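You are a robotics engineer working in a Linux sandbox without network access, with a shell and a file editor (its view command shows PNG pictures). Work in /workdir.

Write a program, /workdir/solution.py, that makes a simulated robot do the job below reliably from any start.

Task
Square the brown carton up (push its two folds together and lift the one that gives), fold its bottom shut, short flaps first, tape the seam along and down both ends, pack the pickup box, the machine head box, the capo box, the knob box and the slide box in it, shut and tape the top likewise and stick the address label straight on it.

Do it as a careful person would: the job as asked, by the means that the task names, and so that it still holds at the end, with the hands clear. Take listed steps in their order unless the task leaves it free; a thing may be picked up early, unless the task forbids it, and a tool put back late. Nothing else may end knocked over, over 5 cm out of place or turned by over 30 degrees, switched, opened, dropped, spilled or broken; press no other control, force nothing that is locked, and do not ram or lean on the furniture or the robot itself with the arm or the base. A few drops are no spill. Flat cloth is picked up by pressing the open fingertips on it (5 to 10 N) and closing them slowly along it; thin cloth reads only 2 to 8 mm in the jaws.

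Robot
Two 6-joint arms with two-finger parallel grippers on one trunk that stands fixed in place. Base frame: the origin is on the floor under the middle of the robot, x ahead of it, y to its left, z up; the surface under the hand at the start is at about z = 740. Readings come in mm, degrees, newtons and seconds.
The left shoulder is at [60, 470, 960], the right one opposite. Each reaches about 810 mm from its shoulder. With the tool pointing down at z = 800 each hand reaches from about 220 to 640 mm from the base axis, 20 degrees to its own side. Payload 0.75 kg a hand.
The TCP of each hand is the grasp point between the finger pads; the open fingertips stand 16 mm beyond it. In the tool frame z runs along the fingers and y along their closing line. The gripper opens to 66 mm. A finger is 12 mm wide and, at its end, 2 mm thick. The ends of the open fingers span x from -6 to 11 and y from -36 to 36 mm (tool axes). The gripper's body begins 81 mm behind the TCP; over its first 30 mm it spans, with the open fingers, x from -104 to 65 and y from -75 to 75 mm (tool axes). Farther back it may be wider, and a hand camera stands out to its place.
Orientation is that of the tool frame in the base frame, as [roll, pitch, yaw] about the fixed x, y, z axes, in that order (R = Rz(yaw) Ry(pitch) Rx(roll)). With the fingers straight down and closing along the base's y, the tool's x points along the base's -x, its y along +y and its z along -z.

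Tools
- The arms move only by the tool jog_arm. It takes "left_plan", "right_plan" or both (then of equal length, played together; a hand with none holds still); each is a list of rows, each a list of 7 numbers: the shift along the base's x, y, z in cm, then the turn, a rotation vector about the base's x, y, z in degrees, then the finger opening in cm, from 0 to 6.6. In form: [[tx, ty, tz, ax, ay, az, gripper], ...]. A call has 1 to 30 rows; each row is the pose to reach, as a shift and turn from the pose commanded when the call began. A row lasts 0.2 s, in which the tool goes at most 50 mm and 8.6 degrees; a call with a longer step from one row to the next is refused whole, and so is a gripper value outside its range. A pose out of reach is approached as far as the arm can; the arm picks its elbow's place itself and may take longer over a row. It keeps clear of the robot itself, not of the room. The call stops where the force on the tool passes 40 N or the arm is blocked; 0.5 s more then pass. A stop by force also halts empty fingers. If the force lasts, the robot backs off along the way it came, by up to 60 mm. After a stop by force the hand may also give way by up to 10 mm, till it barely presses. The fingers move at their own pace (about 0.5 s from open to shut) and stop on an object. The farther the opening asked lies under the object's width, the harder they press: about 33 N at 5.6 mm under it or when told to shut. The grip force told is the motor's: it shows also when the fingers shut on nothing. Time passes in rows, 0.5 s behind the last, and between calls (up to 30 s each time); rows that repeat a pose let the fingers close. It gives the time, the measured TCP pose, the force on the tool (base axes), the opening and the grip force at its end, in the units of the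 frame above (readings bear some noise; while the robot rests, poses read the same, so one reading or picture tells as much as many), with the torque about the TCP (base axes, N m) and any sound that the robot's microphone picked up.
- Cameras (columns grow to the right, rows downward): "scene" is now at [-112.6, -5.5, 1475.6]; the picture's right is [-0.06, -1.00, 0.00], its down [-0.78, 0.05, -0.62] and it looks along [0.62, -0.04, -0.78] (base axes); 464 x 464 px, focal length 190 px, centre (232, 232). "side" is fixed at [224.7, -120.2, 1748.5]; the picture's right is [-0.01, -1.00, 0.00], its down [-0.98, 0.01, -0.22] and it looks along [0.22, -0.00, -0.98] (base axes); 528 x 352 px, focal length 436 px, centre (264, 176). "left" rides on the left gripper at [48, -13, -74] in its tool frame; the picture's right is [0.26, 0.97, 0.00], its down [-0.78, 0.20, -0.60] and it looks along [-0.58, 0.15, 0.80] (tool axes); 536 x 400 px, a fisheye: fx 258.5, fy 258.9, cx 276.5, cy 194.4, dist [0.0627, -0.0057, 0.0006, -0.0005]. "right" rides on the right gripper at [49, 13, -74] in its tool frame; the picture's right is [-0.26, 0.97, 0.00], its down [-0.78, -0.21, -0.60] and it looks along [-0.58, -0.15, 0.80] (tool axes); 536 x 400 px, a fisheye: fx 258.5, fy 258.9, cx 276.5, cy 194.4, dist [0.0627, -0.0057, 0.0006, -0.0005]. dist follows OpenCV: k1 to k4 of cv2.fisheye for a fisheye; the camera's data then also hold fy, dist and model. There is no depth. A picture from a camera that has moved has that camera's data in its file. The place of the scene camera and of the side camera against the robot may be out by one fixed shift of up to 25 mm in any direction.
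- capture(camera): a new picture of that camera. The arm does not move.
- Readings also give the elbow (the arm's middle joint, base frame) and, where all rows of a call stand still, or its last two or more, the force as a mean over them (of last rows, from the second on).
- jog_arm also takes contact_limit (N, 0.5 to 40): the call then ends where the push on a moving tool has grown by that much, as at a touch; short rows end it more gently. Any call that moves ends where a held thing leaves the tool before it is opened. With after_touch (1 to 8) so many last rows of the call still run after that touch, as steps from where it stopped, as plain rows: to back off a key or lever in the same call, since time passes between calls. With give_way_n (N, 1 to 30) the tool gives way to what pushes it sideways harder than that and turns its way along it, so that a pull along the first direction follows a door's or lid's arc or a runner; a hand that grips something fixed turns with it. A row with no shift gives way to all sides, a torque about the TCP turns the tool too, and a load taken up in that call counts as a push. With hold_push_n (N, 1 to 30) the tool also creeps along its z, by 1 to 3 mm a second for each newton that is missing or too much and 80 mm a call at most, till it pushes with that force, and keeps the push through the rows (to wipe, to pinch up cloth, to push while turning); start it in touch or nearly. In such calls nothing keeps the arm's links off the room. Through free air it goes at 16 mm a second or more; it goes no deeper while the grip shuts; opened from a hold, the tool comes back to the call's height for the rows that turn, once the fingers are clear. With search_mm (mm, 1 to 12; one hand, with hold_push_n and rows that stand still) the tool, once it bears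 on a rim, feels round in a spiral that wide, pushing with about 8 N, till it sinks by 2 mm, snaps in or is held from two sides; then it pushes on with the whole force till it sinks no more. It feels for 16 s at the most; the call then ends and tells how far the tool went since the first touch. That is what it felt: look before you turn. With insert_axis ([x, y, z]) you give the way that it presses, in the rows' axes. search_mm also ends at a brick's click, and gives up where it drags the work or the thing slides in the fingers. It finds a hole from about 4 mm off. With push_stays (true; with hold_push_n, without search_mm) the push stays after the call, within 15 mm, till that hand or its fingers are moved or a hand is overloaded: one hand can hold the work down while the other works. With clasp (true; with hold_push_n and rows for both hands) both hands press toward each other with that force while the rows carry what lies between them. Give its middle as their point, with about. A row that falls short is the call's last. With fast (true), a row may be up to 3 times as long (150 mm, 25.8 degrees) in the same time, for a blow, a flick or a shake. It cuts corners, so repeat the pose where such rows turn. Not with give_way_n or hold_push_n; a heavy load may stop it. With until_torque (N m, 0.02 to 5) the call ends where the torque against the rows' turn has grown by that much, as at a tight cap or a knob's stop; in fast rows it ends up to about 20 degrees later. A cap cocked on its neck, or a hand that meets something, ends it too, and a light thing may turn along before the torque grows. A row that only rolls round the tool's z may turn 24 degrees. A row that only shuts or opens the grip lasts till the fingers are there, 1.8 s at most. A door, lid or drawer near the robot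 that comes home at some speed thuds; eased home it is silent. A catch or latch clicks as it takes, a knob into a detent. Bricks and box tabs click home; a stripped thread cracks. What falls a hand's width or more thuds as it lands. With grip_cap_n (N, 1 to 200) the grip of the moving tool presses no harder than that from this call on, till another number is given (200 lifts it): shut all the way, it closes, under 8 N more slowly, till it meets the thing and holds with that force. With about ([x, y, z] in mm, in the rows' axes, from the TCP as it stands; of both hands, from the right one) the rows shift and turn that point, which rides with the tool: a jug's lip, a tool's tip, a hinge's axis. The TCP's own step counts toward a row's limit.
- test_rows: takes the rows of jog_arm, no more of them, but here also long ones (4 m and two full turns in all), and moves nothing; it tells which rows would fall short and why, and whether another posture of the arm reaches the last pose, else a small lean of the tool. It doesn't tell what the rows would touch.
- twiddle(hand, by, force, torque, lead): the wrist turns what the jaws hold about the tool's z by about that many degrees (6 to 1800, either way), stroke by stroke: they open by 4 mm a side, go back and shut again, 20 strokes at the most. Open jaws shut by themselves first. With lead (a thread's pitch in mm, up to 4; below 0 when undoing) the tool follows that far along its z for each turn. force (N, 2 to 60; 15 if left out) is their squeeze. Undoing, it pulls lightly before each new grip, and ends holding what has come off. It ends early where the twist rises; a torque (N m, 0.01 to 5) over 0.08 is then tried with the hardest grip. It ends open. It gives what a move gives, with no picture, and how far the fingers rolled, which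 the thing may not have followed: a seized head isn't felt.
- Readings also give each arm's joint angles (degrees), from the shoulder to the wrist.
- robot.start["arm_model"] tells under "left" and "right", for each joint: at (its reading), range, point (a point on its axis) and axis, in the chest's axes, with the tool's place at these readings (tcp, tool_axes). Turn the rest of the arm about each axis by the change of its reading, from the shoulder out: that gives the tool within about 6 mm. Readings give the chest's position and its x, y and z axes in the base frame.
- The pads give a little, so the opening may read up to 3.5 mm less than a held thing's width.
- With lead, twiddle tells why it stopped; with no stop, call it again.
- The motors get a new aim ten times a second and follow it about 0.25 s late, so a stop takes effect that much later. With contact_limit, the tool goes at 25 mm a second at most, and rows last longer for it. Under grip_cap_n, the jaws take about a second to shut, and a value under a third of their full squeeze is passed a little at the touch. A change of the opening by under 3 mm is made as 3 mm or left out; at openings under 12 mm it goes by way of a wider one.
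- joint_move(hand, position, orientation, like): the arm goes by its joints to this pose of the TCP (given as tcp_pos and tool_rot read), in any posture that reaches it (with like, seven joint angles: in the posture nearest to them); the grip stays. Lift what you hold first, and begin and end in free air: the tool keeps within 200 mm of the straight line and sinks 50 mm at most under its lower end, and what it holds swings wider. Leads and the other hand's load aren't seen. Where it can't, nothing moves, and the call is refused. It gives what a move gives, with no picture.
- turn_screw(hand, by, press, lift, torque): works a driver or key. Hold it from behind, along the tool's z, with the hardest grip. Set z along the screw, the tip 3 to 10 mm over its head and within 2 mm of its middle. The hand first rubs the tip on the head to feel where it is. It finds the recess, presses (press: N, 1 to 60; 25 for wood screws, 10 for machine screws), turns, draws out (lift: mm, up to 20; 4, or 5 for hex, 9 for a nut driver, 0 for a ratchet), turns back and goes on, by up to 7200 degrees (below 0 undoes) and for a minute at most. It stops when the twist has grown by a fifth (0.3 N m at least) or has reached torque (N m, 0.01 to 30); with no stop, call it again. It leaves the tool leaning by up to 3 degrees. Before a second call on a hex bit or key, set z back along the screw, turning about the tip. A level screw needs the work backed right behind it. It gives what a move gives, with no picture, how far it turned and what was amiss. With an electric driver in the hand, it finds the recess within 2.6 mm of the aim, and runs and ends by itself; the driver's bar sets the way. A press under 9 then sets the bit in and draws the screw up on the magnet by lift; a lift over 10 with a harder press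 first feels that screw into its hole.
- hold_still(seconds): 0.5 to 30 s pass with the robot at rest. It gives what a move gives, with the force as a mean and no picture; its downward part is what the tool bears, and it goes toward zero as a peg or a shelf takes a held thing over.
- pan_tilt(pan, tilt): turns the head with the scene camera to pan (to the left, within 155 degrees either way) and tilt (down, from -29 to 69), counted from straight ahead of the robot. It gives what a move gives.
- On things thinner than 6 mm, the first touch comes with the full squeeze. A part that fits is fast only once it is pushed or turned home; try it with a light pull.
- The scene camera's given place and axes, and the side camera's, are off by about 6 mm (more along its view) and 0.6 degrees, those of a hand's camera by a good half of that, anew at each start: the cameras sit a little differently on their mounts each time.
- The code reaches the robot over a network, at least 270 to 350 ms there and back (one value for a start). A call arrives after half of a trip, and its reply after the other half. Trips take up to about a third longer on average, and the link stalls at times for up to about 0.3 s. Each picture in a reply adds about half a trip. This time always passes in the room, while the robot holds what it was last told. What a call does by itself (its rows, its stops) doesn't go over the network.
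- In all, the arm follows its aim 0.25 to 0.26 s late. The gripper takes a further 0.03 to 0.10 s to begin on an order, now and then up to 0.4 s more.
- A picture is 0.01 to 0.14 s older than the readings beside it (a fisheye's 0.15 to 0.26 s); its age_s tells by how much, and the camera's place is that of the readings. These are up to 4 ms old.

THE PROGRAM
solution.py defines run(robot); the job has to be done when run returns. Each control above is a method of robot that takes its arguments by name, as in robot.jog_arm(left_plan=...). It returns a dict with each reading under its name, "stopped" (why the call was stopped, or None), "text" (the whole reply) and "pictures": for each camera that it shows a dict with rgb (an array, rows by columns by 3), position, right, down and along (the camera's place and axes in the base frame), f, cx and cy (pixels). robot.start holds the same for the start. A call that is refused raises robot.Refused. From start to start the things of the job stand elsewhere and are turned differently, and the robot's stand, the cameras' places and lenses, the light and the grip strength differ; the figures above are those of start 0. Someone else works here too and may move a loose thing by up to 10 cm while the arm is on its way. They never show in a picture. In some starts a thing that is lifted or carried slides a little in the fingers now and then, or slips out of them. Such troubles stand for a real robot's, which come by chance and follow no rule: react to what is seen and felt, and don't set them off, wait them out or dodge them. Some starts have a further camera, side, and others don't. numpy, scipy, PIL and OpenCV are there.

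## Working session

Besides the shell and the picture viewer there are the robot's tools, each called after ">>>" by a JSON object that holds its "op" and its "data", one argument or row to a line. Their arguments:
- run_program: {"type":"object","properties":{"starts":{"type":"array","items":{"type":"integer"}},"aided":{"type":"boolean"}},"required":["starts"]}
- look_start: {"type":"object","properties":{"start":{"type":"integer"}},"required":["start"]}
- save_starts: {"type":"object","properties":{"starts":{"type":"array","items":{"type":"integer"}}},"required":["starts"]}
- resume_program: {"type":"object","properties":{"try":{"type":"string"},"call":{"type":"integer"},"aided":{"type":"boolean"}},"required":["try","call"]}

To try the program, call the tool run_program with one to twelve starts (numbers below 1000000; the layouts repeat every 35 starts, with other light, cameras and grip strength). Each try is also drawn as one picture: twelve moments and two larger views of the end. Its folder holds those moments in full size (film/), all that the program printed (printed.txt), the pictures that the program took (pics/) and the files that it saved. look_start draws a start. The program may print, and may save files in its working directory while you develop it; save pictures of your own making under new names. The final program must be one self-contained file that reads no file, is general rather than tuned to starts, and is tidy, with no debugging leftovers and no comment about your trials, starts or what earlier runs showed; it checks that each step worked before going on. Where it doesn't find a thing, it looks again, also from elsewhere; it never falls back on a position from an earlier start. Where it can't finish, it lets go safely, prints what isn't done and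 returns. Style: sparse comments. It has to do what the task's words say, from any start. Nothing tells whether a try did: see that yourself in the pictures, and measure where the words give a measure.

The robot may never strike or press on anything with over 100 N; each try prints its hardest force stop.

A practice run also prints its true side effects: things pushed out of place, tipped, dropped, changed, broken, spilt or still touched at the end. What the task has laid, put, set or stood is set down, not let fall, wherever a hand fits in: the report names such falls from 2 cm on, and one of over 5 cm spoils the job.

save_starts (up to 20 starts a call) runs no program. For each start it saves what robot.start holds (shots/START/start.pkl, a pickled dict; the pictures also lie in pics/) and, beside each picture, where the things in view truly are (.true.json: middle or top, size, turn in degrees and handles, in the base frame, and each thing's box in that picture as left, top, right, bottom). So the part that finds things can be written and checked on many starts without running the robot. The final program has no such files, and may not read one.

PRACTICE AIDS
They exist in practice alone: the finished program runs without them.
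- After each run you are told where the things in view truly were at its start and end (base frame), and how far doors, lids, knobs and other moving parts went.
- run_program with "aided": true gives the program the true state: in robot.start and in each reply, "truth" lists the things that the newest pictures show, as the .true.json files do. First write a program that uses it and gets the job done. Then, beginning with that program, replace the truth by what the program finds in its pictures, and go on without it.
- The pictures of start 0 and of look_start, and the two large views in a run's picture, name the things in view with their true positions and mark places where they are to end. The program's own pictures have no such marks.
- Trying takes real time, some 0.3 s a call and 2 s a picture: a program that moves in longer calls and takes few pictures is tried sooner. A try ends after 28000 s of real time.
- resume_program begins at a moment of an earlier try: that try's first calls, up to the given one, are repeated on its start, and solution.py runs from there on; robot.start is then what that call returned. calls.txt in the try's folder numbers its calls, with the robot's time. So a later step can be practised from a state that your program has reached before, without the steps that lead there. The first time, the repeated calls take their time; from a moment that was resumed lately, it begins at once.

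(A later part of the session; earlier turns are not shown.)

```bash
cd /workdir; cat dev/job.py | sed -n 1,520p
```

```text
# ---------------------------------------------------------------- the job

GUN_BALLS = np.array([(*ROLL, 62), (*ROLLER, 30), (90, -30, 0, 35), (-130, -18, 0, 20)], float)
# How far from its bottom the carton is clasped to turn it: about at its balance, lest it swing between the hands.
BALANCE = 57
ON_SIDE = Pose((0, HIGH / 2 - BALANCE, WIDE + 2))
ALONG_FINGERS = np.array([(0, 0, 16), (0, 0, -60)], float)
STACKS = (("machine head box", "capo box", "knob box"), ("pickup box", "slide box"))


def far_from(places, points, distance):
    return np.all([np.linalg.norm(points - place, axis=1) > distance for place in places], axis=0)


class Job:
    def __init__(self, robot):
        self.rig = Rig(robot)
        self.left, self.right = self.rig.arms
        self.room, self.eyes = self.rig.room, Eyes(self.rig)
        self.hold = self.first_hold = self.gun_home = self.sticker = self.work = self.lying = self.flat = None
        self.packed, self.claims, self.awkward, self.skimming = {}, {}, False, -2.5
        self.barred, self.spoilt = [], []

    @property
    def carton(self):
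        return self.eyes.carton

    @property
    def claimed(self):
        return np.any(list(self.claims.values()), axis=0)

    def steps(self):
        return [("find the things", self.eyes.survey), ("make room", self.make_room), ("square the carton up", self.square),
                ("stand it bottom up", self.upend), ("fold the bottom shut", self.fold_shut), ("tape the bottom", self.tape),
                ("turn it on its side", self.turn_on_side), ("stand it upright", self.upend), ("spread the flaps", self.spread),
                ("pack the boxes", self.pack), ("fold the top shut", self.fold_shut), ("tape the top", self.tape),
                ("stick the label on", self.label)]

    def do(self, step):
        self.retry(lambda _: step() or True, 3, "a move keeps failing")

    def let_go(self):
        """Set down what the hands hold, and take them away."""
        failures = (Trouble, self.rig.robot.Refused)
        with suppress(*failures):
            self.retry(self.return_gun, 2, "the tape gun isn't put back")
        for arm in self.rig.arms:
            with suppress(*failures):
                if arm.load:
                    self.rig.move({arm: arm.aim - EZ * (arm.aim.p[2] - TABLE - 15)}, step=5, contact_limit=10)
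            arm.bear()
            self.rig.fingers(arm, max(30, min(66, arm.width + 20)))
        with suppress(*failures):
            self.draw_back()
            self.eyes.stand_back()

    # -- small means

    def retry(self, action, times, failure):
        """Repeat an action till it tells that its aim is reached."""
        for attempt in range(times):
            try:
                if action(attempt):
                    return
            except Mishap as mishap:
                print("trying again:", mishap)
                log('MISHAP', mishap)
                self.awkward = isinstance(mishap, Awkward)
                self.draw_back()
        raise Trouble(failure)

    def draw_back(self):
        for arm in self.rig.arms:
            back, up = -arm.aim.R[:, 2] * 35, EZ * 65
            for shifts in ((back, back + up), (back + up,), (up,), (back,)):
                way = [arm.aim + shift for shift in shifts]
                if arm.aim.p[2] < 1020 and arm.follow(dense([arm.aim, *way])):
                    with suppress(Mishap):
                        self.rig.move({arm: way}, step=12)
                    break

    def together(self, ways, **options):
        """Both hands through their legs at once, whatever the legs' lengths."""
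        count = max(map(len, ways.values()))
        self.rig.move({arm: [way[min(k, len(way) - 1)] for k in range(count)] for arm, way in ways.items()}, **options)

    def feel(self, poses, push):
        """Go down from some poses till each hand bears with some force on what lies there. Gives the further shifts."""
        idle, shifts = {arm: arm.force[2] for arm in poses}, {arm: np.zeros(3) for arm in poses}
        for _ in range(4 if DRY else 8):
            lacking = {arm: push - (arm.force[2] - idle[arm]) for arm in poses if arm.force[2] - idle[arm] < push - 2}
            if not lacking:
                break
            for arm in lacking:
                shifts[arm] = shifts[arm] - EZ * np.clip(lacking[arm] / 2.5, 2, 4)
            self.rig.move({arm: poses[arm] + shifts[arm] for arm in lacking})
        return shifts

    def bear_on(self, arm, deepest, push):
        """Go on toward a pose in steps, till the hand bears down with some force."""
        for k, pose in enumerate(dense([arm.aim, deepest], 4)[1:]):
            # At first the joints' friction adds to the reading.
            if arm.force[2] < push or k < 2 and np.linalg.norm(arm.force) < push + 6:
                self.rig.move({arm: pose})

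    def heard(self):
        return re.findall(r"rip|snap", " ".join(self.rig.sounds))

    # -- the small boxes

    def outline(self, pose, size, ends=0.0, sides=0.0):
        """Points all over a box's top, with margins."""
        return pose @ np.array([(x * (size[0] / 2 + ends), y * (size[1] / 2 + sides), size[2] / 2 - 8)
                                for x in np.linspace(-1, 1, 5) for y in np.linspace(-1, 1, 4)])

    def spots(self, name, centre, claimed):
        """Free places for a box on the table, the nearest to a point first."""
        size, free = self.eyes.sizes[name], self.eyes.free & ~np.asarray(claimed)
        blocks = [block for other, block in self.room.items() if other not in ("table", "stand", name)]
        fingers = [(box, V(36, self.eyes.sizes[other][1] + 44, 80)) for other, box in self.eyes.boxes.items() if other != name]
        gaps, clear = gauge(blocks), gauge(blocks + fingers)
        inner = ndimage.binary_erosion(free, iterations=5) & ndimage.binary_erosion(self.eyes.top, iterations=8)
        grid = GRID[::3, ::3][inner[::3, ::3]] + EZ * (TABLE + size[2] / 2)
        grid = grid[(clear(dots(grid)) > size[1] / 2) & (grid[:, 0] < 620) & far_from(self.spoilt, grid, 25)]
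        for point in sorted(grid, key=lambda p: np.linalg.norm(p[:2] - centre)):
            for spot in (place(*point, yaw) for yaw in range(0, 360, 30)):
                outline, gripped = self.outline(spot, size, 6, 6), self.outline(spot, size, -20, 20)
                if (charted(free, outline[None]).all() and min(clear(dots(outline)).min(), gaps(dots(gripped)).min()) > 3
                        and self.room.clutter.query(np.vstack([outline, gripped]) - EZ * 15)[0].min() > 18):
                    yield spot

    def reachable(self, arm, tool, name, limit=28, ignore=(), height=85):
        return bool(arm.postures(tool)) and self.rig.rate(arm, [tool + EZ * height, tool], ("table", name, *ignore))[0] < limit

    def pickable(self, name, arm, box=None, limit=28, packing=False):
        """The holds by which an arm can take a box, those with room for the fingers first."""
        box, size = box or self.eyes.boxes[name], self.eyes.sizes[name]
        gaps = self.room.gauge(("table", name))
        rooms = [(gaps(finger_balls(box @ hold, min(66, size[1] + 24))).min(), hold) for hold in box_holds(size, packing)]
        for room, hold in sorted(rooms, key=lambda pair: (pair[0] < 3, pair[0] < 7)):
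            tool = box @ hold
            barred = any(np.linalg.norm(tool @ ALONG_FINGERS - points, axis=1).max() < 7 for points in self.barred)
            if room > -4 and not barred and self.reachable(arm, tool, name, limit):
                yield hold

    def pick(self, name, arm, hold):
        """Grip a box. False where it lies otherwise than was thought."""
        size, box, rig = self.eyes.sizes[name], self.eyes.boxes[name], self.rig
        rig.begin(arm, [[[box @ hold + EZ * 85, box @ hold]]], min(66, size[1] + 24), ("table", name))
        for height, slack in ((32, 25), (0, 7)):
            rig.settle(arm)
            # A hold stays barred if the hand doesn't get there.
            self.barred.append(box @ hold @ ALONG_FINGERS)
            seen = self.eyes.look_at_box(name, arm) or (box if height else None)
            if seen is None or max(seen.gap(box)) > slack or np.any(self.eyes.sizes[name] != size):
                self.draw_back()
                return False
            box = seen
            rig.move({arm: box @ hold + EZ * height}, step=16 if height else 8)
            self.barred.pop()
        if DRY: globals()["HELD"] = size[1]
        if not size[1] - 7 < rig.fingers(arm, 0) < size[1] + 6:
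            rig.fingers(arm, 66)
            raise Mishap(f"the {name} isn't gripped")
        note(self, 'gripped ' + name, arm)
        del self.room[name]
        middle = hold.inv() @ (V(-1, 0, 1)[:, None] * EX * (size[0] - size[1]) / 2)
        arm.bear(0.1, np.column_stack([middle, [size[1] * 0.65] * 3]))
        return True

    def set_down(self, name, arm, hold, goal, ignore=()):
        rig, tool = self.rig, goal() @ hold
        above = 968 - tool.p[2] if ignore else 70
        rig.begin(arm, [[[tool + EZ * above, tool + EZ * 20]]], None, ("table", *BOXES, *ignore))
        rig.settle(arm)
        hold = self.eyes.box_in_hand(name, arm, hold)
        tool = goal(arm) @ hold
        rig.move({arm: [tool + EZ * above, tool + EZ * 22]}, step=12)
        rig.settle(arm)
        note(self, 'over', arm)
        rig.move({arm: tool - EZ * 2}, step=5)
        note(self, 'down', arm)
        if arm.now.p[2] > tool.p[2] + 14:
            raise Mishap(f"the {name} doesn't go down")
        self.eyes.put_box(name, arm.now @ hold.inv())
        arm.bear()
        rig.fingers(arm, min(66, self.eyes.sizes[name][1] + 16))
        with suppress(Mishap):
            rig.move({arm: tool + EZ * above}, step=15)

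    def carry(self, name, arm, hold, goal, ignore=()):
        """Take a box and set it down where goal() tells, or else back where it was. Tells whether it got there."""
        if not self.pick(name, arm, hold):
            return False
        size, origin, tries = self.eyes.sizes[name], self.eyes.boxes[name], 3 if ignore else 1
        for attempt in range(tries + 3):
            try:
                self.rig.move({arm: arm.aim + EZ * max(0, (845 if attempt == 0 else 968) - arm.aim.p[2])}, step=16)
                self.set_down(name, arm, hold, *((goal, ignore) if attempt < tries else (lambda *_: origin,)))
                return attempt < tries
            except Mishap as mishap:
                print("trying again:", mishap)
                log('CARRY', mishap, arm.width)
                if self.rig.fingers(arm, 0) < size[1] - 9:
                    arm.bear()
                    self.eyes.put_box(name, arm.now @ hold.inv())
                    raise Mishap(f"the {name} has slipped out") from None
                self.spoilt += [goal().p] * (attempt == 0 and not ignore)
        raise Trouble(f"the {name} can't be set down")

    def relocate(self, name, centre, suits=None, anywhere=False):
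        """Move a box to a free place on the table with whichever arm can."""
        suits = suits or (lambda spot: any(self.pickable(name, self.left, spot, 16)))
        for arm in self.rig.arms:
            holds = list(islice(self.pickable(name, arm), 6))
            for spot in islice(self.spots(name, centre, not anywhere and self.claimed), 400) if holds else ():
                hold = next((hold for hold in holds if self.reachable(arm, spot @ hold, name, 22)), None)
                if hold and suits(spot):
                    log('relocate', name, arm.name, self.eyes.boxes[name].p, spot.p, spot.yaw)
                    self.eyes.stand_back(self.rig.other(arm))
                    self.carry(name, arm, hold, lambda *_: spot)
                    return True
        return False

    def rakes(self, name):
        """Ways to draw a box nearer, as (cost, arm, direction, plan). Shoving other boxes along costs much."""
        box, size, ignore = self.eyes.boxes[name], self.eyes.sizes[name], ("table", name)
        for swerve, arm in product((0, 30, -30, 55, -55), self.rig.arms):
            out = Rz(swerve) @ unit((box.p - arm.shoulder) * V(1, 1, 0))
            ahead = self.outline(box - out * 55, size)
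            shoves, jams = (self.room.gauge(passed)(dots(ahead)).min() < 0 for passed in (ignore, (*ignore, *BOXES)))
            if not jams and charted(self.eyes.top, ahead[None] - EX * 25).all():
                plans = [plan for plan in rake_plans(arm, box, size, out) if far_from(self.spoilt, plan[1][0].p[None], 14)]
                cost, plan, _ = self.rig.choose(arm, plans, ignore)
                if plan:
                    yield cost + abs(swerve) / 3 + 100 * shoves, arm, out, plan

    def rake(self, name):
        """Draw a box nearer that neither hand can take, or else move one that is in the way of that."""
        rig, boxes, ignore = self.rig, self.eyes.boxes, ("table", name)
        box, way = boxes[name], min(self.rakes(name), key=lambda way: way[0], default=None)
        if way is None:
            return any(self.relocate(other, V(380, 260)) for other in boxes if 0 < boxes[other].gap(box)[0] < 160)
        _, arm, out, plan = way
        log('rake', name, arm.name, round(way[0]), box.p, out, plan[1][0].p)
        self.eyes.stand_back(rig.other(arm))
        rig.begin(arm, [plan], 66, ignore)
        seen = self.eyes.look_at_box(name, arm)
        if seen and seen.gap(box)[0] < 12:
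            self.spoilt.append(plan[1][0].p)
            near, down, pull, leave = rig.begin(arm, [[[pose + (seen.p - box.p) for pose in leg] for leg in plan]], 0, ignore)
            rig.move({arm: near[1]})
            rig.settle(arm)
            rig.move({arm: down + pull + leave}, step=6)
            self.eyes.put_box(name, seen - out * 48)
        return True

    def clear(self, views=None):
        """Bring the boxes off the parts of the table that are claimed, and within the left hand's reach."""
        covered = lambda name: charted(self.claimed, self.outline(self.eyes.boxes[name], self.eyes.sizes[name])[None]).sum()

        def step(attempt):
            self.eyes.look_at_boxes(None if attempt else views)
            far = [name for name in self.eyes.boxes if "flat" in self.claims and not any(self.pickable(name, self.left))]
            names = sorted((name for name in self.eyes.boxes if covered(name) or name in far), key=covered)
            log('in the way', names, [(n, self.eyes.boxes[n].p, round(self.eyes.boxes[n].yaw)) for n in far])
            return not (any(self.relocate(name, V(380, 260)) for name in names)
                        or any(self.relocate(name, V(300, 20), anywhere=True) for name in far)
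                        or any(self.rake(name) for name in far))
        self.retry(step, 24, "the boxes are in the carton's way")

    # -- making room

    def site(self, name, spots, sweep, tasks):
        """Claim the best of some places for a stage of the work. The places come as (cost, pose);
        sweep(pose) gives the points that the carton passes, tasks(pose) what the arms are to do."""
        ignore = ("table", "carton", *BOXES)
        gaps, best = self.room.gauge(ignore + ("stand",)), (np.inf, None, None)
        for cost, spot in sorted(spots, key=lambda pair: pair[0]):
            if cost >= best[0]:
                break
            shapes = [dots(sweep(spot))]
            gap = gaps(shapes[0]).min()
            cost += max(0, 30 - gap) + 5 * max(0, 14 - gap)
            for arm, plans in tasks(spot):
                if cost < best[0]:
                    more, _, path = self.rig.choose(arm, plans, ignore)
                    cost += more
                    shapes += [np.vstack([arm.balls(q) for q in path])] if path else []
            best = min(best, (cost, spot, shapes), key=lambda b: b[0])
        if best[1] is None:
            raise Trouble("there is no room to work on the carton")
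        log('site', name, round(best[0]), best[1].p, round(best[1].yaw), round(gaps(best[2][0]).min()))
        ring = np.array([Rz(a) @ EX for a in range(0, 360, 30)])
        low = [balls[balls[:, 2] - balls[:, 3] < TABLE + 52] for balls in best[2]]
        self.claims[name] = np.any([patch((balls[:, None, :3] + ring * (balls[:, None, 3:] + 20)).reshape(-1, 3))
                                    for balls in low if len(balls)], axis=0)
        return best[1]

    def lay_out(self):
        """Choose where the carton is to stand, to lie on its side and to be opened."""
        left, right, now = self.left, self.right, self.carton.frame

        def standing(spot):
            low, high = spot + EZ * UPRIGHT, spot + EZ * BOTTOM_UP
            yield from ((left, short_flap_plans(rim)) for rim in (low, high))
            yield from ((left, near_flap_plans(low, -18)), (left, span_plans(low)), (left, steady_plans(low)))
            yield from ((right, far_flap_plans(low, -18)), (right, wedge_plans(low)))
            yield from ((arm, spread_plans(arm, low, 0)) for arm in (left, right))
        self.work = self.site("standing", around(WORK, (0, -12), (0, -15, -30), (0, -5)),
                              lambda spot: Carton(spot + EZ * UPRIGHT, True, 90, (0, 0, -30, -30), True).sweep([spot, spot]), standing)

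        shut = Carton(self.work + EZ * BOTTOM_UP, True, 90, [90] * 4)
        upright, turning = self.work + EZ * UPRIGHT, lambda spot: (shut.frame - EZ * BALANCE, spot @ ON_SIDE, 90)
        self.lying = self.site(
            "lying", around(place(452, -170, TABLE, -66), (0, -15, -30), (0, -15, -30, -45, -60), (0, 7, 14)),
            lambda spot: np.vstack([shut.sweep(clasp_way(*turning(spot))),
                                    Carton(spot, floored=True).sweep(swing_way(Carton(spot, floored=True), upright))]),
            lambda spot: [(arm, clasp_plans(arm, *turning(spot))) for arm in (left, right)]
            + [(right, swing_plans(Carton(spot, floored=True), upright))])

        corners = cuboid((408, 264, 0))[0] + EX * WIDE
        moved = lambda spot: np.linalg.norm(spot @ corners - now @ corners, axis=1).mean()
        spots = [place(x, y, TABLE, yaw) for x in range(350, 451, 20) for y in range(-310, 21, 15)
                 for yaw in {np.clip(now.yaw, -100, -76), -104, -96, -88, -76}]
        self.flat = self.site(
            "flat", [(0, now)] + [(4 + moved(spot) / 12, spot) for spot in spots],
            lambda spot: np.vstack([self.carton.sweep([now, spot], spot is not now),
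                                    Carton(spot).sweep(swing_way(Carton(spot), shut.frame))]),
            lambda spot: [(left, stop_plans(spot)), (right, prise_plans(spot, 44)), (left, crease_plans(spot)),
                          (right, swing_plans(Carton(spot, skew=86), shut.frame))]
            + [(left, drag_plans(left, now.toward(spot, 0.5), spot, (-70, -108)))] * int(now.gap(spot)[1] > 5))

    def make_room(self):
        self.eyes.look_at_carton()
        self.lay_out()
        self.clear()

        def step(attempt):
            now = self.find_carton().frame
            gap, twist = now.gap(self.flat)
            if gap < 12 + 3 * attempt and twist < 5 + attempt:
                return True
            self.drag(now, self.flat, twist > 4 + attempt)
        self.retry(step, 7, "the flat carton doesn't slide")

    def drag(self, start, goal, turning):
        rig, ignore = self.rig, ("table", "carton")
        goal = start.toward(goal, min(1, 35 / max(start.gap(goal)[1], 1)))
        plans = {self.left: drag_plans(self.left, start, goal, (-70, -108)), self.right: drag_plans(self.right, start, goal, (190, 150))}
        if not turning or any(rig.choose(arm, plans[arm], ignore)[1] is None for arm in plans):
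            middle = V(WIDE, 0, 0)
            goal = start + (goal @ middle - start @ middle)
            plans = {self.right: drag_plans(self.right, start, goal, [WIDE])}
        legs = {arm: rig.begin(arm, plans[arm], 40, ignore) for arm in plans}
        rig.move({arm: legs[arm][0] for arm in legs}, step=15)
        deeper = self.feel({arm: legs[arm][0][-1] for arm in legs}, 11)
        note(self, 'drag1', *legs)
        rig.move({arm: [pose + deeper[arm] for pose in legs[arm][1]] for arm in legs}, step=8)
        note(self, 'drag2', *legs)
        rig.move({arm: legs[arm][2] for arm in legs}, step=12)
        self.eyes.expect(frame=goal, skew=2)

    # -- squaring up

    def square(self):
        def step(attempt):
            skew = self.find_carton().skew
            if skew > 82 - max(0, attempt - 1):
                return True
            if 7 < skew < 22:
                # Half open, it would tip up whole, so it is pressed flat again.
                self.drag(self.carton.frame, self.flat, False)
            stop = self.set_stop()
            if skew < 22:
                self.prise(stop, attempt)
            self.crease(stop)
        self.retry(step, 9, "the carton doesn't square up")

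    def approach(self, arm, plans, grip):
        """Go to the start of some plans, look at the carton from there and correct the start."""
        self.rig.begin(arm, plans(self.carton), grip, ("table", "carton"))
        self.rig.settle(arm)
        return self.rig.begin(arm, plans(self.eyes.look_at_carton()), grip, ("table", "carton"))

    def skim(self, arm, near, down, ahead, height):
        """Fingers that are pressed along the table jam, so they feel for it and then go at a height over it."""
        self.rig.move({arm: near}, step=12)
        self.rig.settle(arm)
        self.rig.move({arm: down}, step=4)
        clear = EZ * (np.clip(arm.now.p[2] - down.p[2], 0, 11) + height)
        note(self, 'felt', arm)
        self.rig.move({arm: [down + clear, ahead + clear]}, step=4)

    def set_stop(self):
        near, (down, ahead), (upright,), leave = self.approach(self.left, lambda tube: stop_plans(tube.frame), 0)
        ahead = ahead if self.carton.skew < 22 else upright
        self.skim(self.left, near[1], down, ahead, 3)
        self.rig.move({self.left: ahead}, step=4)
        note(self, 'stop', self.left)
        return upright, leave

    def prise(self, stop, attempt):
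        rig, left, right = self.rig, self.left, self.right
        near, touch, lift, swing, leave = self.approach(right, lambda tube: prise_plans(tube.frame, 44 + 4 * min(attempt, 3)), 66)
        # The next time, the fingers go higher if they jam now, and else lower.
        height, self.skimming = self.skimming, min(self.skimming + 1.5, 1)
        self.skim(right, near[1], *touch, height)
        self.skimming = max(height - 2, -4.5)
        note(self, 'touch', left, right)
        rig.move({right: lift}, step=4)
        note(self, 'lifted', left, right)
        if (right.now.p - right.aim.p) @ self.carton.frame.R[:, 0] > 30:
            rig.move({right: lift[::-1] + [near[1]]}, step=10)
            raise Mishap("the fold doesn't lift")
        self.together({left: [stop[0]], right: swing}, step=8)
        note(self, 'swung', left, right)
        self.eyes.expect(skew=30)
        rig.move({right: leave + [leave[-1] + EZ * 40]}, step=10)

    def crease(self, stop):
        rig, left, right = self.rig, self.left, self.right
        near, cradle, (firm,), leave = self.approach(right, lambda tube: cradle_plans(tube.frame, tube.skew), 45)
        if self.carton.skew < 20:
            raise Mishap("the carton has fallen flat")
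        rig.move({right: near[1]}, step=12)
        rig.settle(right)
        rig.move({right: cradle}, step=6)
        note(self, 'arc', left, right)
        self.bear_on(right, firm, 19)
        note(self, 'cradled', left, right)
        rig.move({left: stop[1]}, step=10)
        self.eyes.expect(skew=90)
        near, fold, back = self.approach(left, lambda tube: crease_plans(tube.frame), 0)
        if abs(self.carton.skew - 90) < 12:
            self.bear_on(right, firm + self.carton.frame.R[:, 0] * np.clip(2.5 * (self.carton.skew - 91), -10, 10), 27)
            note(self, 'firm', right)
            with suppress(Mishap):
                rig.move({left: near + fold}, step=8)
            note(self, 'creased', left, right)
            # From wherever it has got to, the hand goes back the way it came, or it would hook the tube.
            rig.move({left: [pose for pose in back if pose.gap(back[-1])[0] <= left.aim.gap(back[-1])[0]]}, step=12)
            self.eyes.expect(skew=85, flaps=(48, 0, 0, 0))
        rig.move({right: leave}, step=5)

    # -- turning it

    def swings(self, carton, goal):
        """Plans to carry the carton by a flap that keep it clear of what stands near, if there are any."""
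        gaps = self.room.gauge(("table", "stand", "carton"))

        def cost(swerve):
            gap = gaps(dots(carton.sweep(swing_way(carton, goal, swerve), 2))).min()
            return np.linalg.norm(swerve) / 6 + 2 * max(0, 20 - gap)
        swerves = sorted(map(np.array, product((0, -30), (0, -35, -70, 35), (0, 20))), key=cost)
        for limit, swerve in product((40, np.inf), swerves):
            plans = swing_plans(carton, goal, swerve)
            if self.rig.choose(self.right, plans, ("carton",), lenient=True)[0] < limit:
                log('swerve', swerve, round(cost(swerve)))
                return plans
        return None

    def swing(self, carton, goal):
        """Carry the carton by a flap till it is as a goal has it. False where the arm can't."""
        rig, arm, plans = self.rig, self.right, self.swings(carton, goal.rim)
        if not plans:
            return False
        back, (pinch,), carry, (down,), leave = rig.begin(arm, plans, 34, ("carton",))
        rig.settle(arm)
        rig.move({arm: pinch}, step=10)
        if not 0.5 < rig.fingers(arm, 0) < 7 and not DRY:
            rig.fingers(arm, 34)
            rig.move({arm: back})
            raise Mishap("the flap isn't gripped")
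        arm.bear(0.1)
        try:
            rig.move({arm: carry}, step=10, swing=4)
            note(self, 'upended', arm)
            rig.move({arm: down - EZ * 2}, step=4)
        finally:
            arm.bear()
            rig.fingers(arm, 34)
            self.eyes.expect(**vars(goal))
        rig.move({arm: leave}, step=12)
        return True

    def upend(self):
        def step(_):
            carton = self.find_carton()
            if carton.standing:
                self.claims.pop("lying" if carton.floored else "flat", None)
                return True
            rim = self.work + EZ * (UPRIGHT if carton.floored else BOTTOM_UP)
            if not self.swing(carton, carton.but(frame=rim, standing=True)):
                raise Awkward("the right arm can't stand the carton up from there")
        self.retry(step, 6, "the carton isn't stood on end")

    def clasp(self, start, end, quarter=0):
        rig = self.rig
        legs = {arm: rig.begin(arm, clasp_plans(arm, start, end, quarter), 0, ("carton",)) for arm in rig.arms}
        rig.move({arm: legs[arm][0][1] for arm in legs})
        rig.settle(*rig.arms)
        rig.move({arm: legs[arm][1] for arm in legs}, step=3)
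        note(self, 'clasp0', *rig.arms)
        # Fingertips that press too hard lodge in the card, so the squeeze is set by how far the arms give.
        inward = {arm: start.R[:, 0] * arm.side for arm in legs}
        more = (13 - sum((arm.aim.p - arm.now.p) @ inward[arm] for arm in legs)) / 2
        squeeze = {arm: Pose(arm.aim.R.T @ inward[arm] * more) for arm in legs}
        for k, size in ((1, 3), (2, 10), (3, 4)):
            rig.move({arm: [pose @ squeeze[arm] for pose in legs[arm][k]] for arm in legs}, step=size, swing=4)
            note(self, f'clasp{k}', *rig.arms)
        rig.move({arm: arm.now for arm in legs}, step=4)
        note(self, 'eased', *rig.arms)
        rig.move({arm: [pose + (arm.aim.p - legs[arm][3][0].p) for pose in legs[arm][4]] for arm in legs}, step=8)
        note(self, 'let go', *rig.arms)

    def find_carton(self):
        """Look at the carton, and set it back if it has got away from where the hands can work on it."""
```

```bash
cd /workdir; cat dev/job.py | sed -n 520,930p
```

```text
        """Look at the carton, and set it back if it has got away from where the hands can work on it."""
        for _ in range(3):
            self.eyes.stand_back()
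            views = self.eyes.see()
            carton = self.eyes.look_at_carton(views)
            if self.claims:
                self.clear(views)
            goal = self.work + EZ * (carton.frame.p[2] - TABLE) if carton.standing else self.lying if carton.floored else self.flat
            slack = (8, 3) if self.awkward else (30, 9) if carton.standing else (np.inf, np.inf)
            self.awkward = False
            if np.all(np.less(carton.frame.gap(goal), slack)):
                break
            limp = not carton.floored and carton.flaps[:2].min() < 70
            if carton.skew < 65 and not carton.standing:
                self.drag(carton.frame, goal, carton.frame.gap(goal)[1] > 4)
            elif not (limp and self.swing(carton, carton.but(frame=goal))):
                middle = EZ * (-45 if carton.standing else WIDE)
                self.clasp(carton.frame + middle, goal + middle)
                self.eyes.expect(frame=goal)
        return carton

    def turn_on_side(self):
        def step(_):
            carton = self.find_carton()
            if not carton.standing:
                return True
            self.clasp(carton.frame - EZ * BALANCE, self.lying @ ON_SIDE, 90)
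            self.eyes.expect(frame=self.lying, standing=False, flaps=(0, 0, 0, 0), floored=True)
        self.retry(step, 6, "the carton isn't turned over")

    # -- flaps

    def spread(self):
        rig = self.rig

        def step(_):
            carton = self.find_carton()
            if carton.flaps[2:].max() < -8:
                return True
            legs = {arm: rig.begin(arm, spread_plans(arm, carton.frame, max(angle, -4)), 0, ("carton",))
                    for arm, angle in zip(rig.arms, carton.flaps[:1:-1])}
            rig.settle(*rig.arms)
            for k in range(3):
                rig.move({arm: legs[arm][k] for arm in legs}, step=8)
                note(self, f'spread{k}', *rig.arms)
            self.eyes.expect(flaps=(0, 0, -18, -18))
        self.retry(step, 5, "the flaps don't stay open")

    def fold_shut(self):
        """The carton slides away from a flap that is being folded, so the other hand always bears on it."""
        rig, left, right = self.rig, self.left, self.right

        def step(attempt):
            near, far = self.find_carton().flaps[2:]
            if min(near, far) > 40:
                return True
            wedged = near <= 40 and far < 20
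            if wedged:
                self.fold_short((95, 90, 99)[attempt % 3])
            first, second = (left, right) if wedged or near > 40 else (right, left)
            leave = self.fold_long(first)
            if wedged:
                rig.move({right: right.aim + EZ * max(0, self.carton.frame.p[2] + 112 - right.aim.p[2])}, step=12)
            if self.eyes.look_at_carton().flaps[2 if first is left else 3] < 65:
                raise Mishap("a long flap isn't down")
            rig.move({second: self.fold_long(second)}, step=12)
            rig.move({first: leave}, step=8)
            self.eyes.expect(flaps=(90, 90, 50, 50))
        self.retry(step, 8, "the flaps don't stay folded")

    def fold_short(self, depth):
        rig, left, right, carton = self.rig, self.left, self.right, self.carton
        first = rig.begin(left, short_flap_plans(carton.frame, depth), 66, ("carton",))
        second = rig.begin(right, wedge_plans(carton.frame), 66, ("carton",))
        rig.settle(left, right)
        way = [first[1][1] + EZ * 50] * 2 + first[1][2:] if carton.flaps[0] > 25 else first[0][1:] + first[1]
        self.together({left: way, right: second[0][1:] + second[1]}, step=8)
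        note(self, 'short flaps', left, right)
        rig.move({right: second[2]}, step=5)
        note(self, 'wedge', left, right)
        rig.move({left: first[2]}, step=12)
        self.eyes.expect(flaps=(90, 90, *carton.flaps[2:]))
        rig.begin(left, near_flap_plans(carton.frame, carton.flaps[2]), 66, ("carton",))
        if self.eyes.look_at_carton().flaps[:2].min() < 72:
            raise Mishap("a short flap has sprung up")

    def fold_long(self, arm):
        """Fold a long flap and bear on it. Gives the way off it."""
        k, plans, grip = (2, near_flap_plans, 66) if arm is self.left else (3, far_flap_plans, 0)
        near, fold, leave = self.rig.begin(arm, plans(self.carton.frame, self.carton.flaps[k]), grip, ("carton",))
        self.rig.move({arm: near[1:] + fold}, step=8 if k == 2 else 6)
        note(self, 'near flap' if k == 2 else 'far flap', *self.rig.arms)
        self.eyes.expect(flaps=np.where(np.arange(4) == 5 - k, self.carton.flaps, 90))
        return leave

    # -- taping

    def can_hoist(self, gun, limit):
        return self.rig.choose(self.right, gun_plans(gun), ("gun", "table"), lenient=True)[0] < limit

    def gun_moves(self, gun):
        """How to set right a gun that can't be taken up, the best first: pairs of a goal and the plans for it."""
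        flat, rest = place(*gun.p[:2], TABLE + 29, gun.yaw), max(GUN_RESTS, key=lambda rest: rest.R[2] @ gun.R[2])
        flipped, gaps = rest.R[2, 2] < -0.5, self.room.gauge(("gun", "table"))
        home = place(450, np.clip(gun.p[1], -650, -520), TABLE + 29, 15) if flipped else self.gun_home or place(*flat.p, 10)
        shove = lambda goal, part: (gun.toward(goal, part), shove_plans(gun, gun.toward(goal, part)))
        rolls = [shove(flat, 0.56)] if abs(rest.R[2, 2]) < 0.5 else []
        if home.gap(flat)[0] < 70:
            yield from rolls
        for _, spot in sorted(around(home, (0, 40, -40), (0, 40, -40), (0, -15)), key=lambda pair: pair[0]):
            if gaps(np.column_stack([spot @ GUN_BALLS[:, :3], GUN_BALLS[:, 3]])).min() > 0 and self.can_hoist(spot, 40):
                if flipped:
                    yield spot, flip_plans(gun, spot)
                if max(gun.gap(spot @ rest)) > 12:
                    # The wrist may not turn as far as is needed in one go.
                    yield from (shove(spot @ rest, part) for part in (1, 0.6, 0.3))
        yield from rolls

    def ready_gun(self):
        """Look at the gun, and set it right if it has fallen over or lies where it can't be taken up."""
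        rig, arm = self.rig, self.right
        for _ in range(7):
            gun = self.eyes.find_gun()
            if gun.R[2, 2] > 0.999 and self.can_hoist(gun, 80):
                return gun
            goal, plans = next((move for move in self.gun_moves(gun) if rig.choose(arm, move[1], ("gun",), lenient=True)[0] < 70),
                               (None, None))
            log('SHOVE GUN', goal and (goal.p, round(goal.yaw), goal.R[2], len(plans)))
            if goal is None:
                break
            near, way = rig.begin(arm, plans, 58, ("gun",))
            rig.settle(arm)
            rig.move({arm: near[1:]}, step=10)
            rig.fingers(arm, 0)
            with suppress(Mishap):
                rig.move({arm: way}, step=8, swing=4)
            note(self, 'shoved', arm)
            rig.fingers(arm, 52)
            self.eyes.put_gun(goal)
            self.draw_back()
            self.eyes.stand_back(arm)
        raise Trouble("the tape gun can't be set right")

    def fetch_gun(self):
        rig, arm, gun = self.rig, self.right, self.ready_gun()
        plans = inside(gun.inv(), [rig.begin(arm, gun_plans(gun), 55, ("gun", "table"))])
        for slack in (25, 7):
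            rig.settle(arm)
            if not self.eyes.look_at_gun() or max(self.eyes.gun.gap(gun)) > slack:
                raise Mishap("the tape gun has moved")
            gun = self.eyes.gun
            near, grip, lift = inside(gun, plans)[0]
            rig.move({arm: near[1] if slack > 10 else grip}, step=10)
        if not 15 < rig.fingers(arm, 0) < 45 and not DRY:
            rig.fingers(arm, 55)
            raise Mishap("the tape gun isn't gripped")
        note(self, 'gun gripped', arm)
        del self.room["gun"], self.room["gun handle"]
        gun = gun.turned(EZ * (heading(grip[0].R[:, 2]) - gun.yaw), arm.now.p)
        self.first_hold, self.gun_home = gun.inv() @ arm.now, self.gun_home or gun
        self.carry_gun(self.first_hold)
        rig.move({arm: lift}, step=10, swing=4)
        note(self, 'hoisted', arm)

    def carry_gun(self, hold):
        """Take note of how the gun lies in the hand. False where it has turned far from how it was gripped."""
        self.hold = hold
        self.right.bear(0.5, np.column_stack([hold.inv() @ GUN_BALLS[:, :3], GUN_BALLS[:, 3]]))
        return hold.gap(self.first_hold)[1] < 16

    def has_gun(self):
        if self.hold and self.right.width < 10 and not DRY:
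            self.eyes.put_gun(place(*(self.right.now @ self.hold.inv()).p[:2], self.gun_home.p[2], self.gun_home.yaw))
            self.right.bear()
            self.hold = None
            self.eyes.stand_back()
        return self.hold is not None

    def return_gun(self, _=0):
        rig, arm = self.rig, self.right
        if self.gun_home is None:
            return True
        if not self.has_gun():
            self.fetch_gun()

        def plans():
            # A gun that hangs askew turns back in the fingers as the table takes it.
            last = self.hold if self.carry_gun(self.hold) else self.first_hold
            return [[[pose @ self.hold.toward(last, k / 5) for k, pose in enumerate(way[::-1])]] for way in hoists(self.gun_home)]
        rig.begin(arm, plans(), None, ("table",))
        self.hold = self.eyes.gun_in_hand(arm, self.hold)
        down, = rig.begin(arm, plans(), None, ("table",))
        rig.settle(arm)
        try:
            rig.move({arm: down[1:]}, step=10, swing=4)
            self.bear_on(arm, down[-1] - EZ * 7, 2)
        except Mishap:
            if arm.now.gap(down[-1])[0] > 15:
                raise
        note(self, 'gun down', arm)
        arm.bear()
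        self.eyes.put_gun(self.gun_home)
        self.hold = self.gun_home = None
        rig.fingers(arm, 55)
        with suppress(Mishap):
            rig.move({arm: arm.aim + EZ * 63})
        return True

    def tape(self):
        def step(attempt):
            if attempt:
                self.fold_shut()
            try:
                self.retry(self.start_tape, 4, "the tape doesn't take")
                self.run_tape()
            except Trouble as trouble:
                print("trying again:", trouble)
                log('MISHAP', trouble)
                self.draw_back()
            self.retry(self.return_gun, 4, "the tape gun isn't put back")
            self.eyes.stand_back()
            along, down_ends = self.eyes.seam_taped()
            if along and not down_ends and attempt >= 2:
                print("not made sure: the tape down the ends")
            return along and (down_ends or attempt >= 2)
        self.retry(step, 5, "the seam isn't taped")

    def tape_way(self):
        plans = tape_plans(self.carton.frame, self.hold)
        return next((plan for plan in plans if self.rig.rate(self.right, sum(plan, []), ("carton",), lenient=True)[0] < 60), plans[-1])

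    def start_tape(self, attempt):
        """With the flaps held down, press the tape's end on the carton's wall and draw it up to the rim."""
        rig, left, right, eyes = self.rig, self.left, self.right, self.eyes
        eyes.stand_back(left)
        if not self.has_gun():
            self.fetch_gun()
        for _ in range(3):
            rig.begin(right, [self.tape_way()], None, ("carton",))
            views, hold = eyes.see(), self.hold
            if not self.carry_gun(eyes.gun_in_hand(right, hold, views)) and attempt != 2:
                self.return_gun()
                raise Mishap("the tape gun has turned in the fingers")
            if max(hold.gap(self.hold)) < 4:
                break
        eyes.look_at_carton(views)
        near, press, _ = rig.begin(left, span_plans(self.carton.frame), 66, ("carton",))
        rig.settle(left)
        rig.move({left: near[1:] + press}, step=8)
        note(self, 'span', left)
        eyes.expect(flaps=(90, 90, 90, 90))
        if eyes.look_at_carton().flaps[2:].min() < 75:
            raise Mishap("the long flaps aren't pressed down")
        near, start = self.tape_way()[:2]
        rig.move({right: near[:2]}, step=15)
        rig.settle(right)
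        rig.sounds.clear()
        for harder in (0, 8):
            rig.move({right: near[2:] + [pose - self.carton.frame.R[:, 0] * harder for pose in start]}, step=4)
            note(self, 'tape', right, roller=True)
            if "rip" in self.heard() or DRY:
                return True
        rig.move({right: near[1]}, step=8)
        raise Mishap("no tape comes off the roll")

    def run_tape(self):
        """Once the tape sticks, the gun has to go on to where it cuts it."""
        rig, left, right = self.rig, self.left, self.right

        def roll(poses, step):
            for pose in poses:
                with suppress(Mishap):
                    rig.move({right: pose}, step=step, swing=step / 2)
                note(self, 'tape', right, roller=True)
        first, *rest = self.tape_way()[2:]
        roll(first, 5)
        try:
            rig.move({left: left.aim + EZ * 70}, step=8)
            ahead = np.vstack([right.balls(q) for q in (right.follow(dense(sum(rest, [right.aim]))) or [right.q])[::3]])
            rig.begin(left, steady_plans(self.carton.frame), 22, ("carton",), ahead)
            self.eyes.look_at_carton()
            _, touch, (firm,), _ = rig.begin(left, steady_plans(self.carton.frame), 22, ("carton",), ahead)
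            rig.move({left: touch}, step=6)
            self.bear_on(left, firm, 12)
            note(self, 'steady', left)
        except Mishap as mishap:
            print("going on with the carton not held:", mishap)
            self.eyes.stand_back(left)
        second, wall, off = self.tape_way()[3:]
        roll(second + wall[:1], 5)
        # Tape comes off only under some force, which shows in how far the arm gives.
        inward, roller = self.carton.frame.R[:, 0], self.hold.inv() @ ROLLER
        lacking = np.clip(13.5 - (right.aim @ roller - right.now @ roller) @ inward, 0, 8)
        for harder in (0, 7, 14):
            down = [pose + inward * (lacking + harder) for pose in wall]
            roll(down[1::-1] if harder else down[:1], 5)
            rig.sounds.clear()
            roll(down[1:], 5)
            if self.heard()[:1] == ["rip"] or DRY:
                break
        roll(off, 6)
        rig.move({left: left.aim + EZ * 78}, step=10)
        self.eyes.stand_back(left)

    # -- packing

    def pack(self):
        self.claims.clear()
        for name in BOXES:
            self.retry(lambda _: self.eyes.box_in_carton(name) or self.pack_box(name), 8, f"the {name} isn't packed")
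            self.packed[name] = self.eyes.boxes.pop(name)
            del self.room[name]

    def pack_box(self, name):
        eyes, arm = self.eyes, self.right
        eyes.look_at_boxes()
        size, side = eyes.sizes[name], int(name in STACKS[1])
        floor = sum(eyes.sizes[other][2] for other in STACKS[side] if other in self.packed)

        def goal(watcher=None):
            if watcher:
                eyes.look_at_carton()
            return self.carton.frame @ place((2 * side - 1) * (40 + min(16, size[0] / 2 - 18)), 0,
                                             6 - HIGH + floor + size[2] / 2, end + 180 * (1 - side))

        for hold in self.pickable(name, arm, packing=True):
            end = 0 if hold.p[0] < 0 else 180
            if self.reachable(arm, goal() @ hold, name, ignore=("carton",), height=180):
                self.eyes.stand_back(self.left)
                return self.carry(name, arm, hold, goal, ("carton",))
        # The left hand brings it, or else a box that is in the way, to where the right hand can take it.
        centre = V(295, 5)
        others = sorted(set(eyes.boxes) - {name}, key=lambda other: np.linalg.norm(eyes.boxes[other].p[:2] - centre))
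        hand_over = lambda limit: self.relocate(
            name, centre, suits=lambda spot: spot.p[1] < 90 and any(self.pickable(name, arm, spot, limit, True)))
        if not (hand_over(12) or any(self.relocate(other, V(380, 300)) for other in others
                                     if np.linalg.norm(eyes.boxes[other].p[:2] - centre) < 140)
                or hand_over(24) or not any(self.pickable(name, self.left)) and self.rake(name)):
            raise Trouble(f"the {name} is out of reach")

    # -- the label

    def label(self):
        self.retry(self.peel, 5, "the label isn't taken")
        self.retry(self.lay, 3, "the label isn't laid on")
        self.retry(self.smooth, 3, "the label isn't pressed down")

    def plan_label(self, label):
        """Which hand is to take the label and how, and where the carton must stand for that."""
        rig, ways = self.rig, []
        for cost, work in sorted(around(self.work, (0, 35), (0, -45, -75), (0, -15)), key=lambda pair: pair[0]):
            self.room["carton"] = Carton(work + EZ * UPRIGHT, True, 90, [90] * 4, True).block()
            for arm in rig.arms:
                spot = label_spot(work + EZ * UPRIGHT, arm)
                base = cost - 3 * arm.side + rig.choose(rig.other(arm), dab_plans(spot, (52, -50)), ("carton",))[0]
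                ways += [(base + hold.gap(label_holds()[0])[0] + rig.choose(arm, [peel_plan(label, hold)], ("feeder",))[0]
                          + rig.choose(arm, [lay_plan(spot, hold)], ("carton",))[0], work, arm, hold) for hold in label_holds()]
            if min(way[0] for way in ways) < cost + 40:
                break
        self.eyes.expect()
        return min(ways, key=lambda way: way[0])[1:]

    def peel(self, attempt):
        rig, eyes = self.rig, self.eyes
        self.work, *self.sticker = self.plan_label(eyes.look_at_label())
        arm, hold = self.sticker
        self.find_carton()
        label = eyes.look_at_label()
        rig.begin(arm, [peel_plan(label, hold)], 30, ("feeder",))
        rig.settle(arm)
        near, pinch, peel = rig.begin(arm, [peel_plan(eyes.look_at_label(), hold)], 30, ("feeder",))
        rig.move({arm: near[1]}, step=10)
        rig.settle(arm)
        rig.move({arm: pinch[0] + eyes.label.R[:, 0] * 2 * attempt}, step=8)
        rig.fingers(arm, 0)
        rig.move({arm: peel}, step=6)
        return not eyes.label_on_feeder()

    def lay(self, _):
        rig, (arm, hold) = self.rig, self.sticker
        other = rig.other(arm)
        rig.begin(arm, [lay_plan(label_spot(self.carton.frame, arm), hold)], None, ("carton",))
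        self.eyes.look_at_carton()
        near, lay, leave = lay_plan(label_spot(self.carton.frame, arm), hold)
        rig.move({arm: near[1]})
        rig.settle(arm)
        rig.move({arm: lay}, step=6)
        note(self, 'laid', arm)
        near, dabs, _ = rig.begin(other, dab_plans(label_spot(self.carton.frame, arm), (46, 30, 14, 0)), 0, ("carton",))
        rig.move({other: near[1]})
        rig.settle(other)
        with suppress(Mishap):
            rig.move({other: dabs}, step=7)
        rig.fingers(arm, 14)
        rig.move({arm: leave}, step=5)
        rig.move({other: other.aim + EZ * 25})
        return True

    def smooth(self, attempt):
        rig, arm = self.rig, self.sticker[0]
        other = rig.other(arm)
        self.eyes.stand_back(*[arm, other][:attempt + 1])
        self.eyes.look_at_carton()
        spot = label_spot(self.carton.frame, arm) + EZ * 2 * attempt
        near, dabs, leave = rig.begin(other, dab_plans(spot, (-7, -17, -28, -39, -50, 7, 22, 38, 52)), 0, ("carton",))
        rig.move({other: near[1:] + dabs + leave}, step=7)
        self.eyes.stand_back()
        return self.eyes.label_on_carton(label_spot(self.carton.frame, arm))
```

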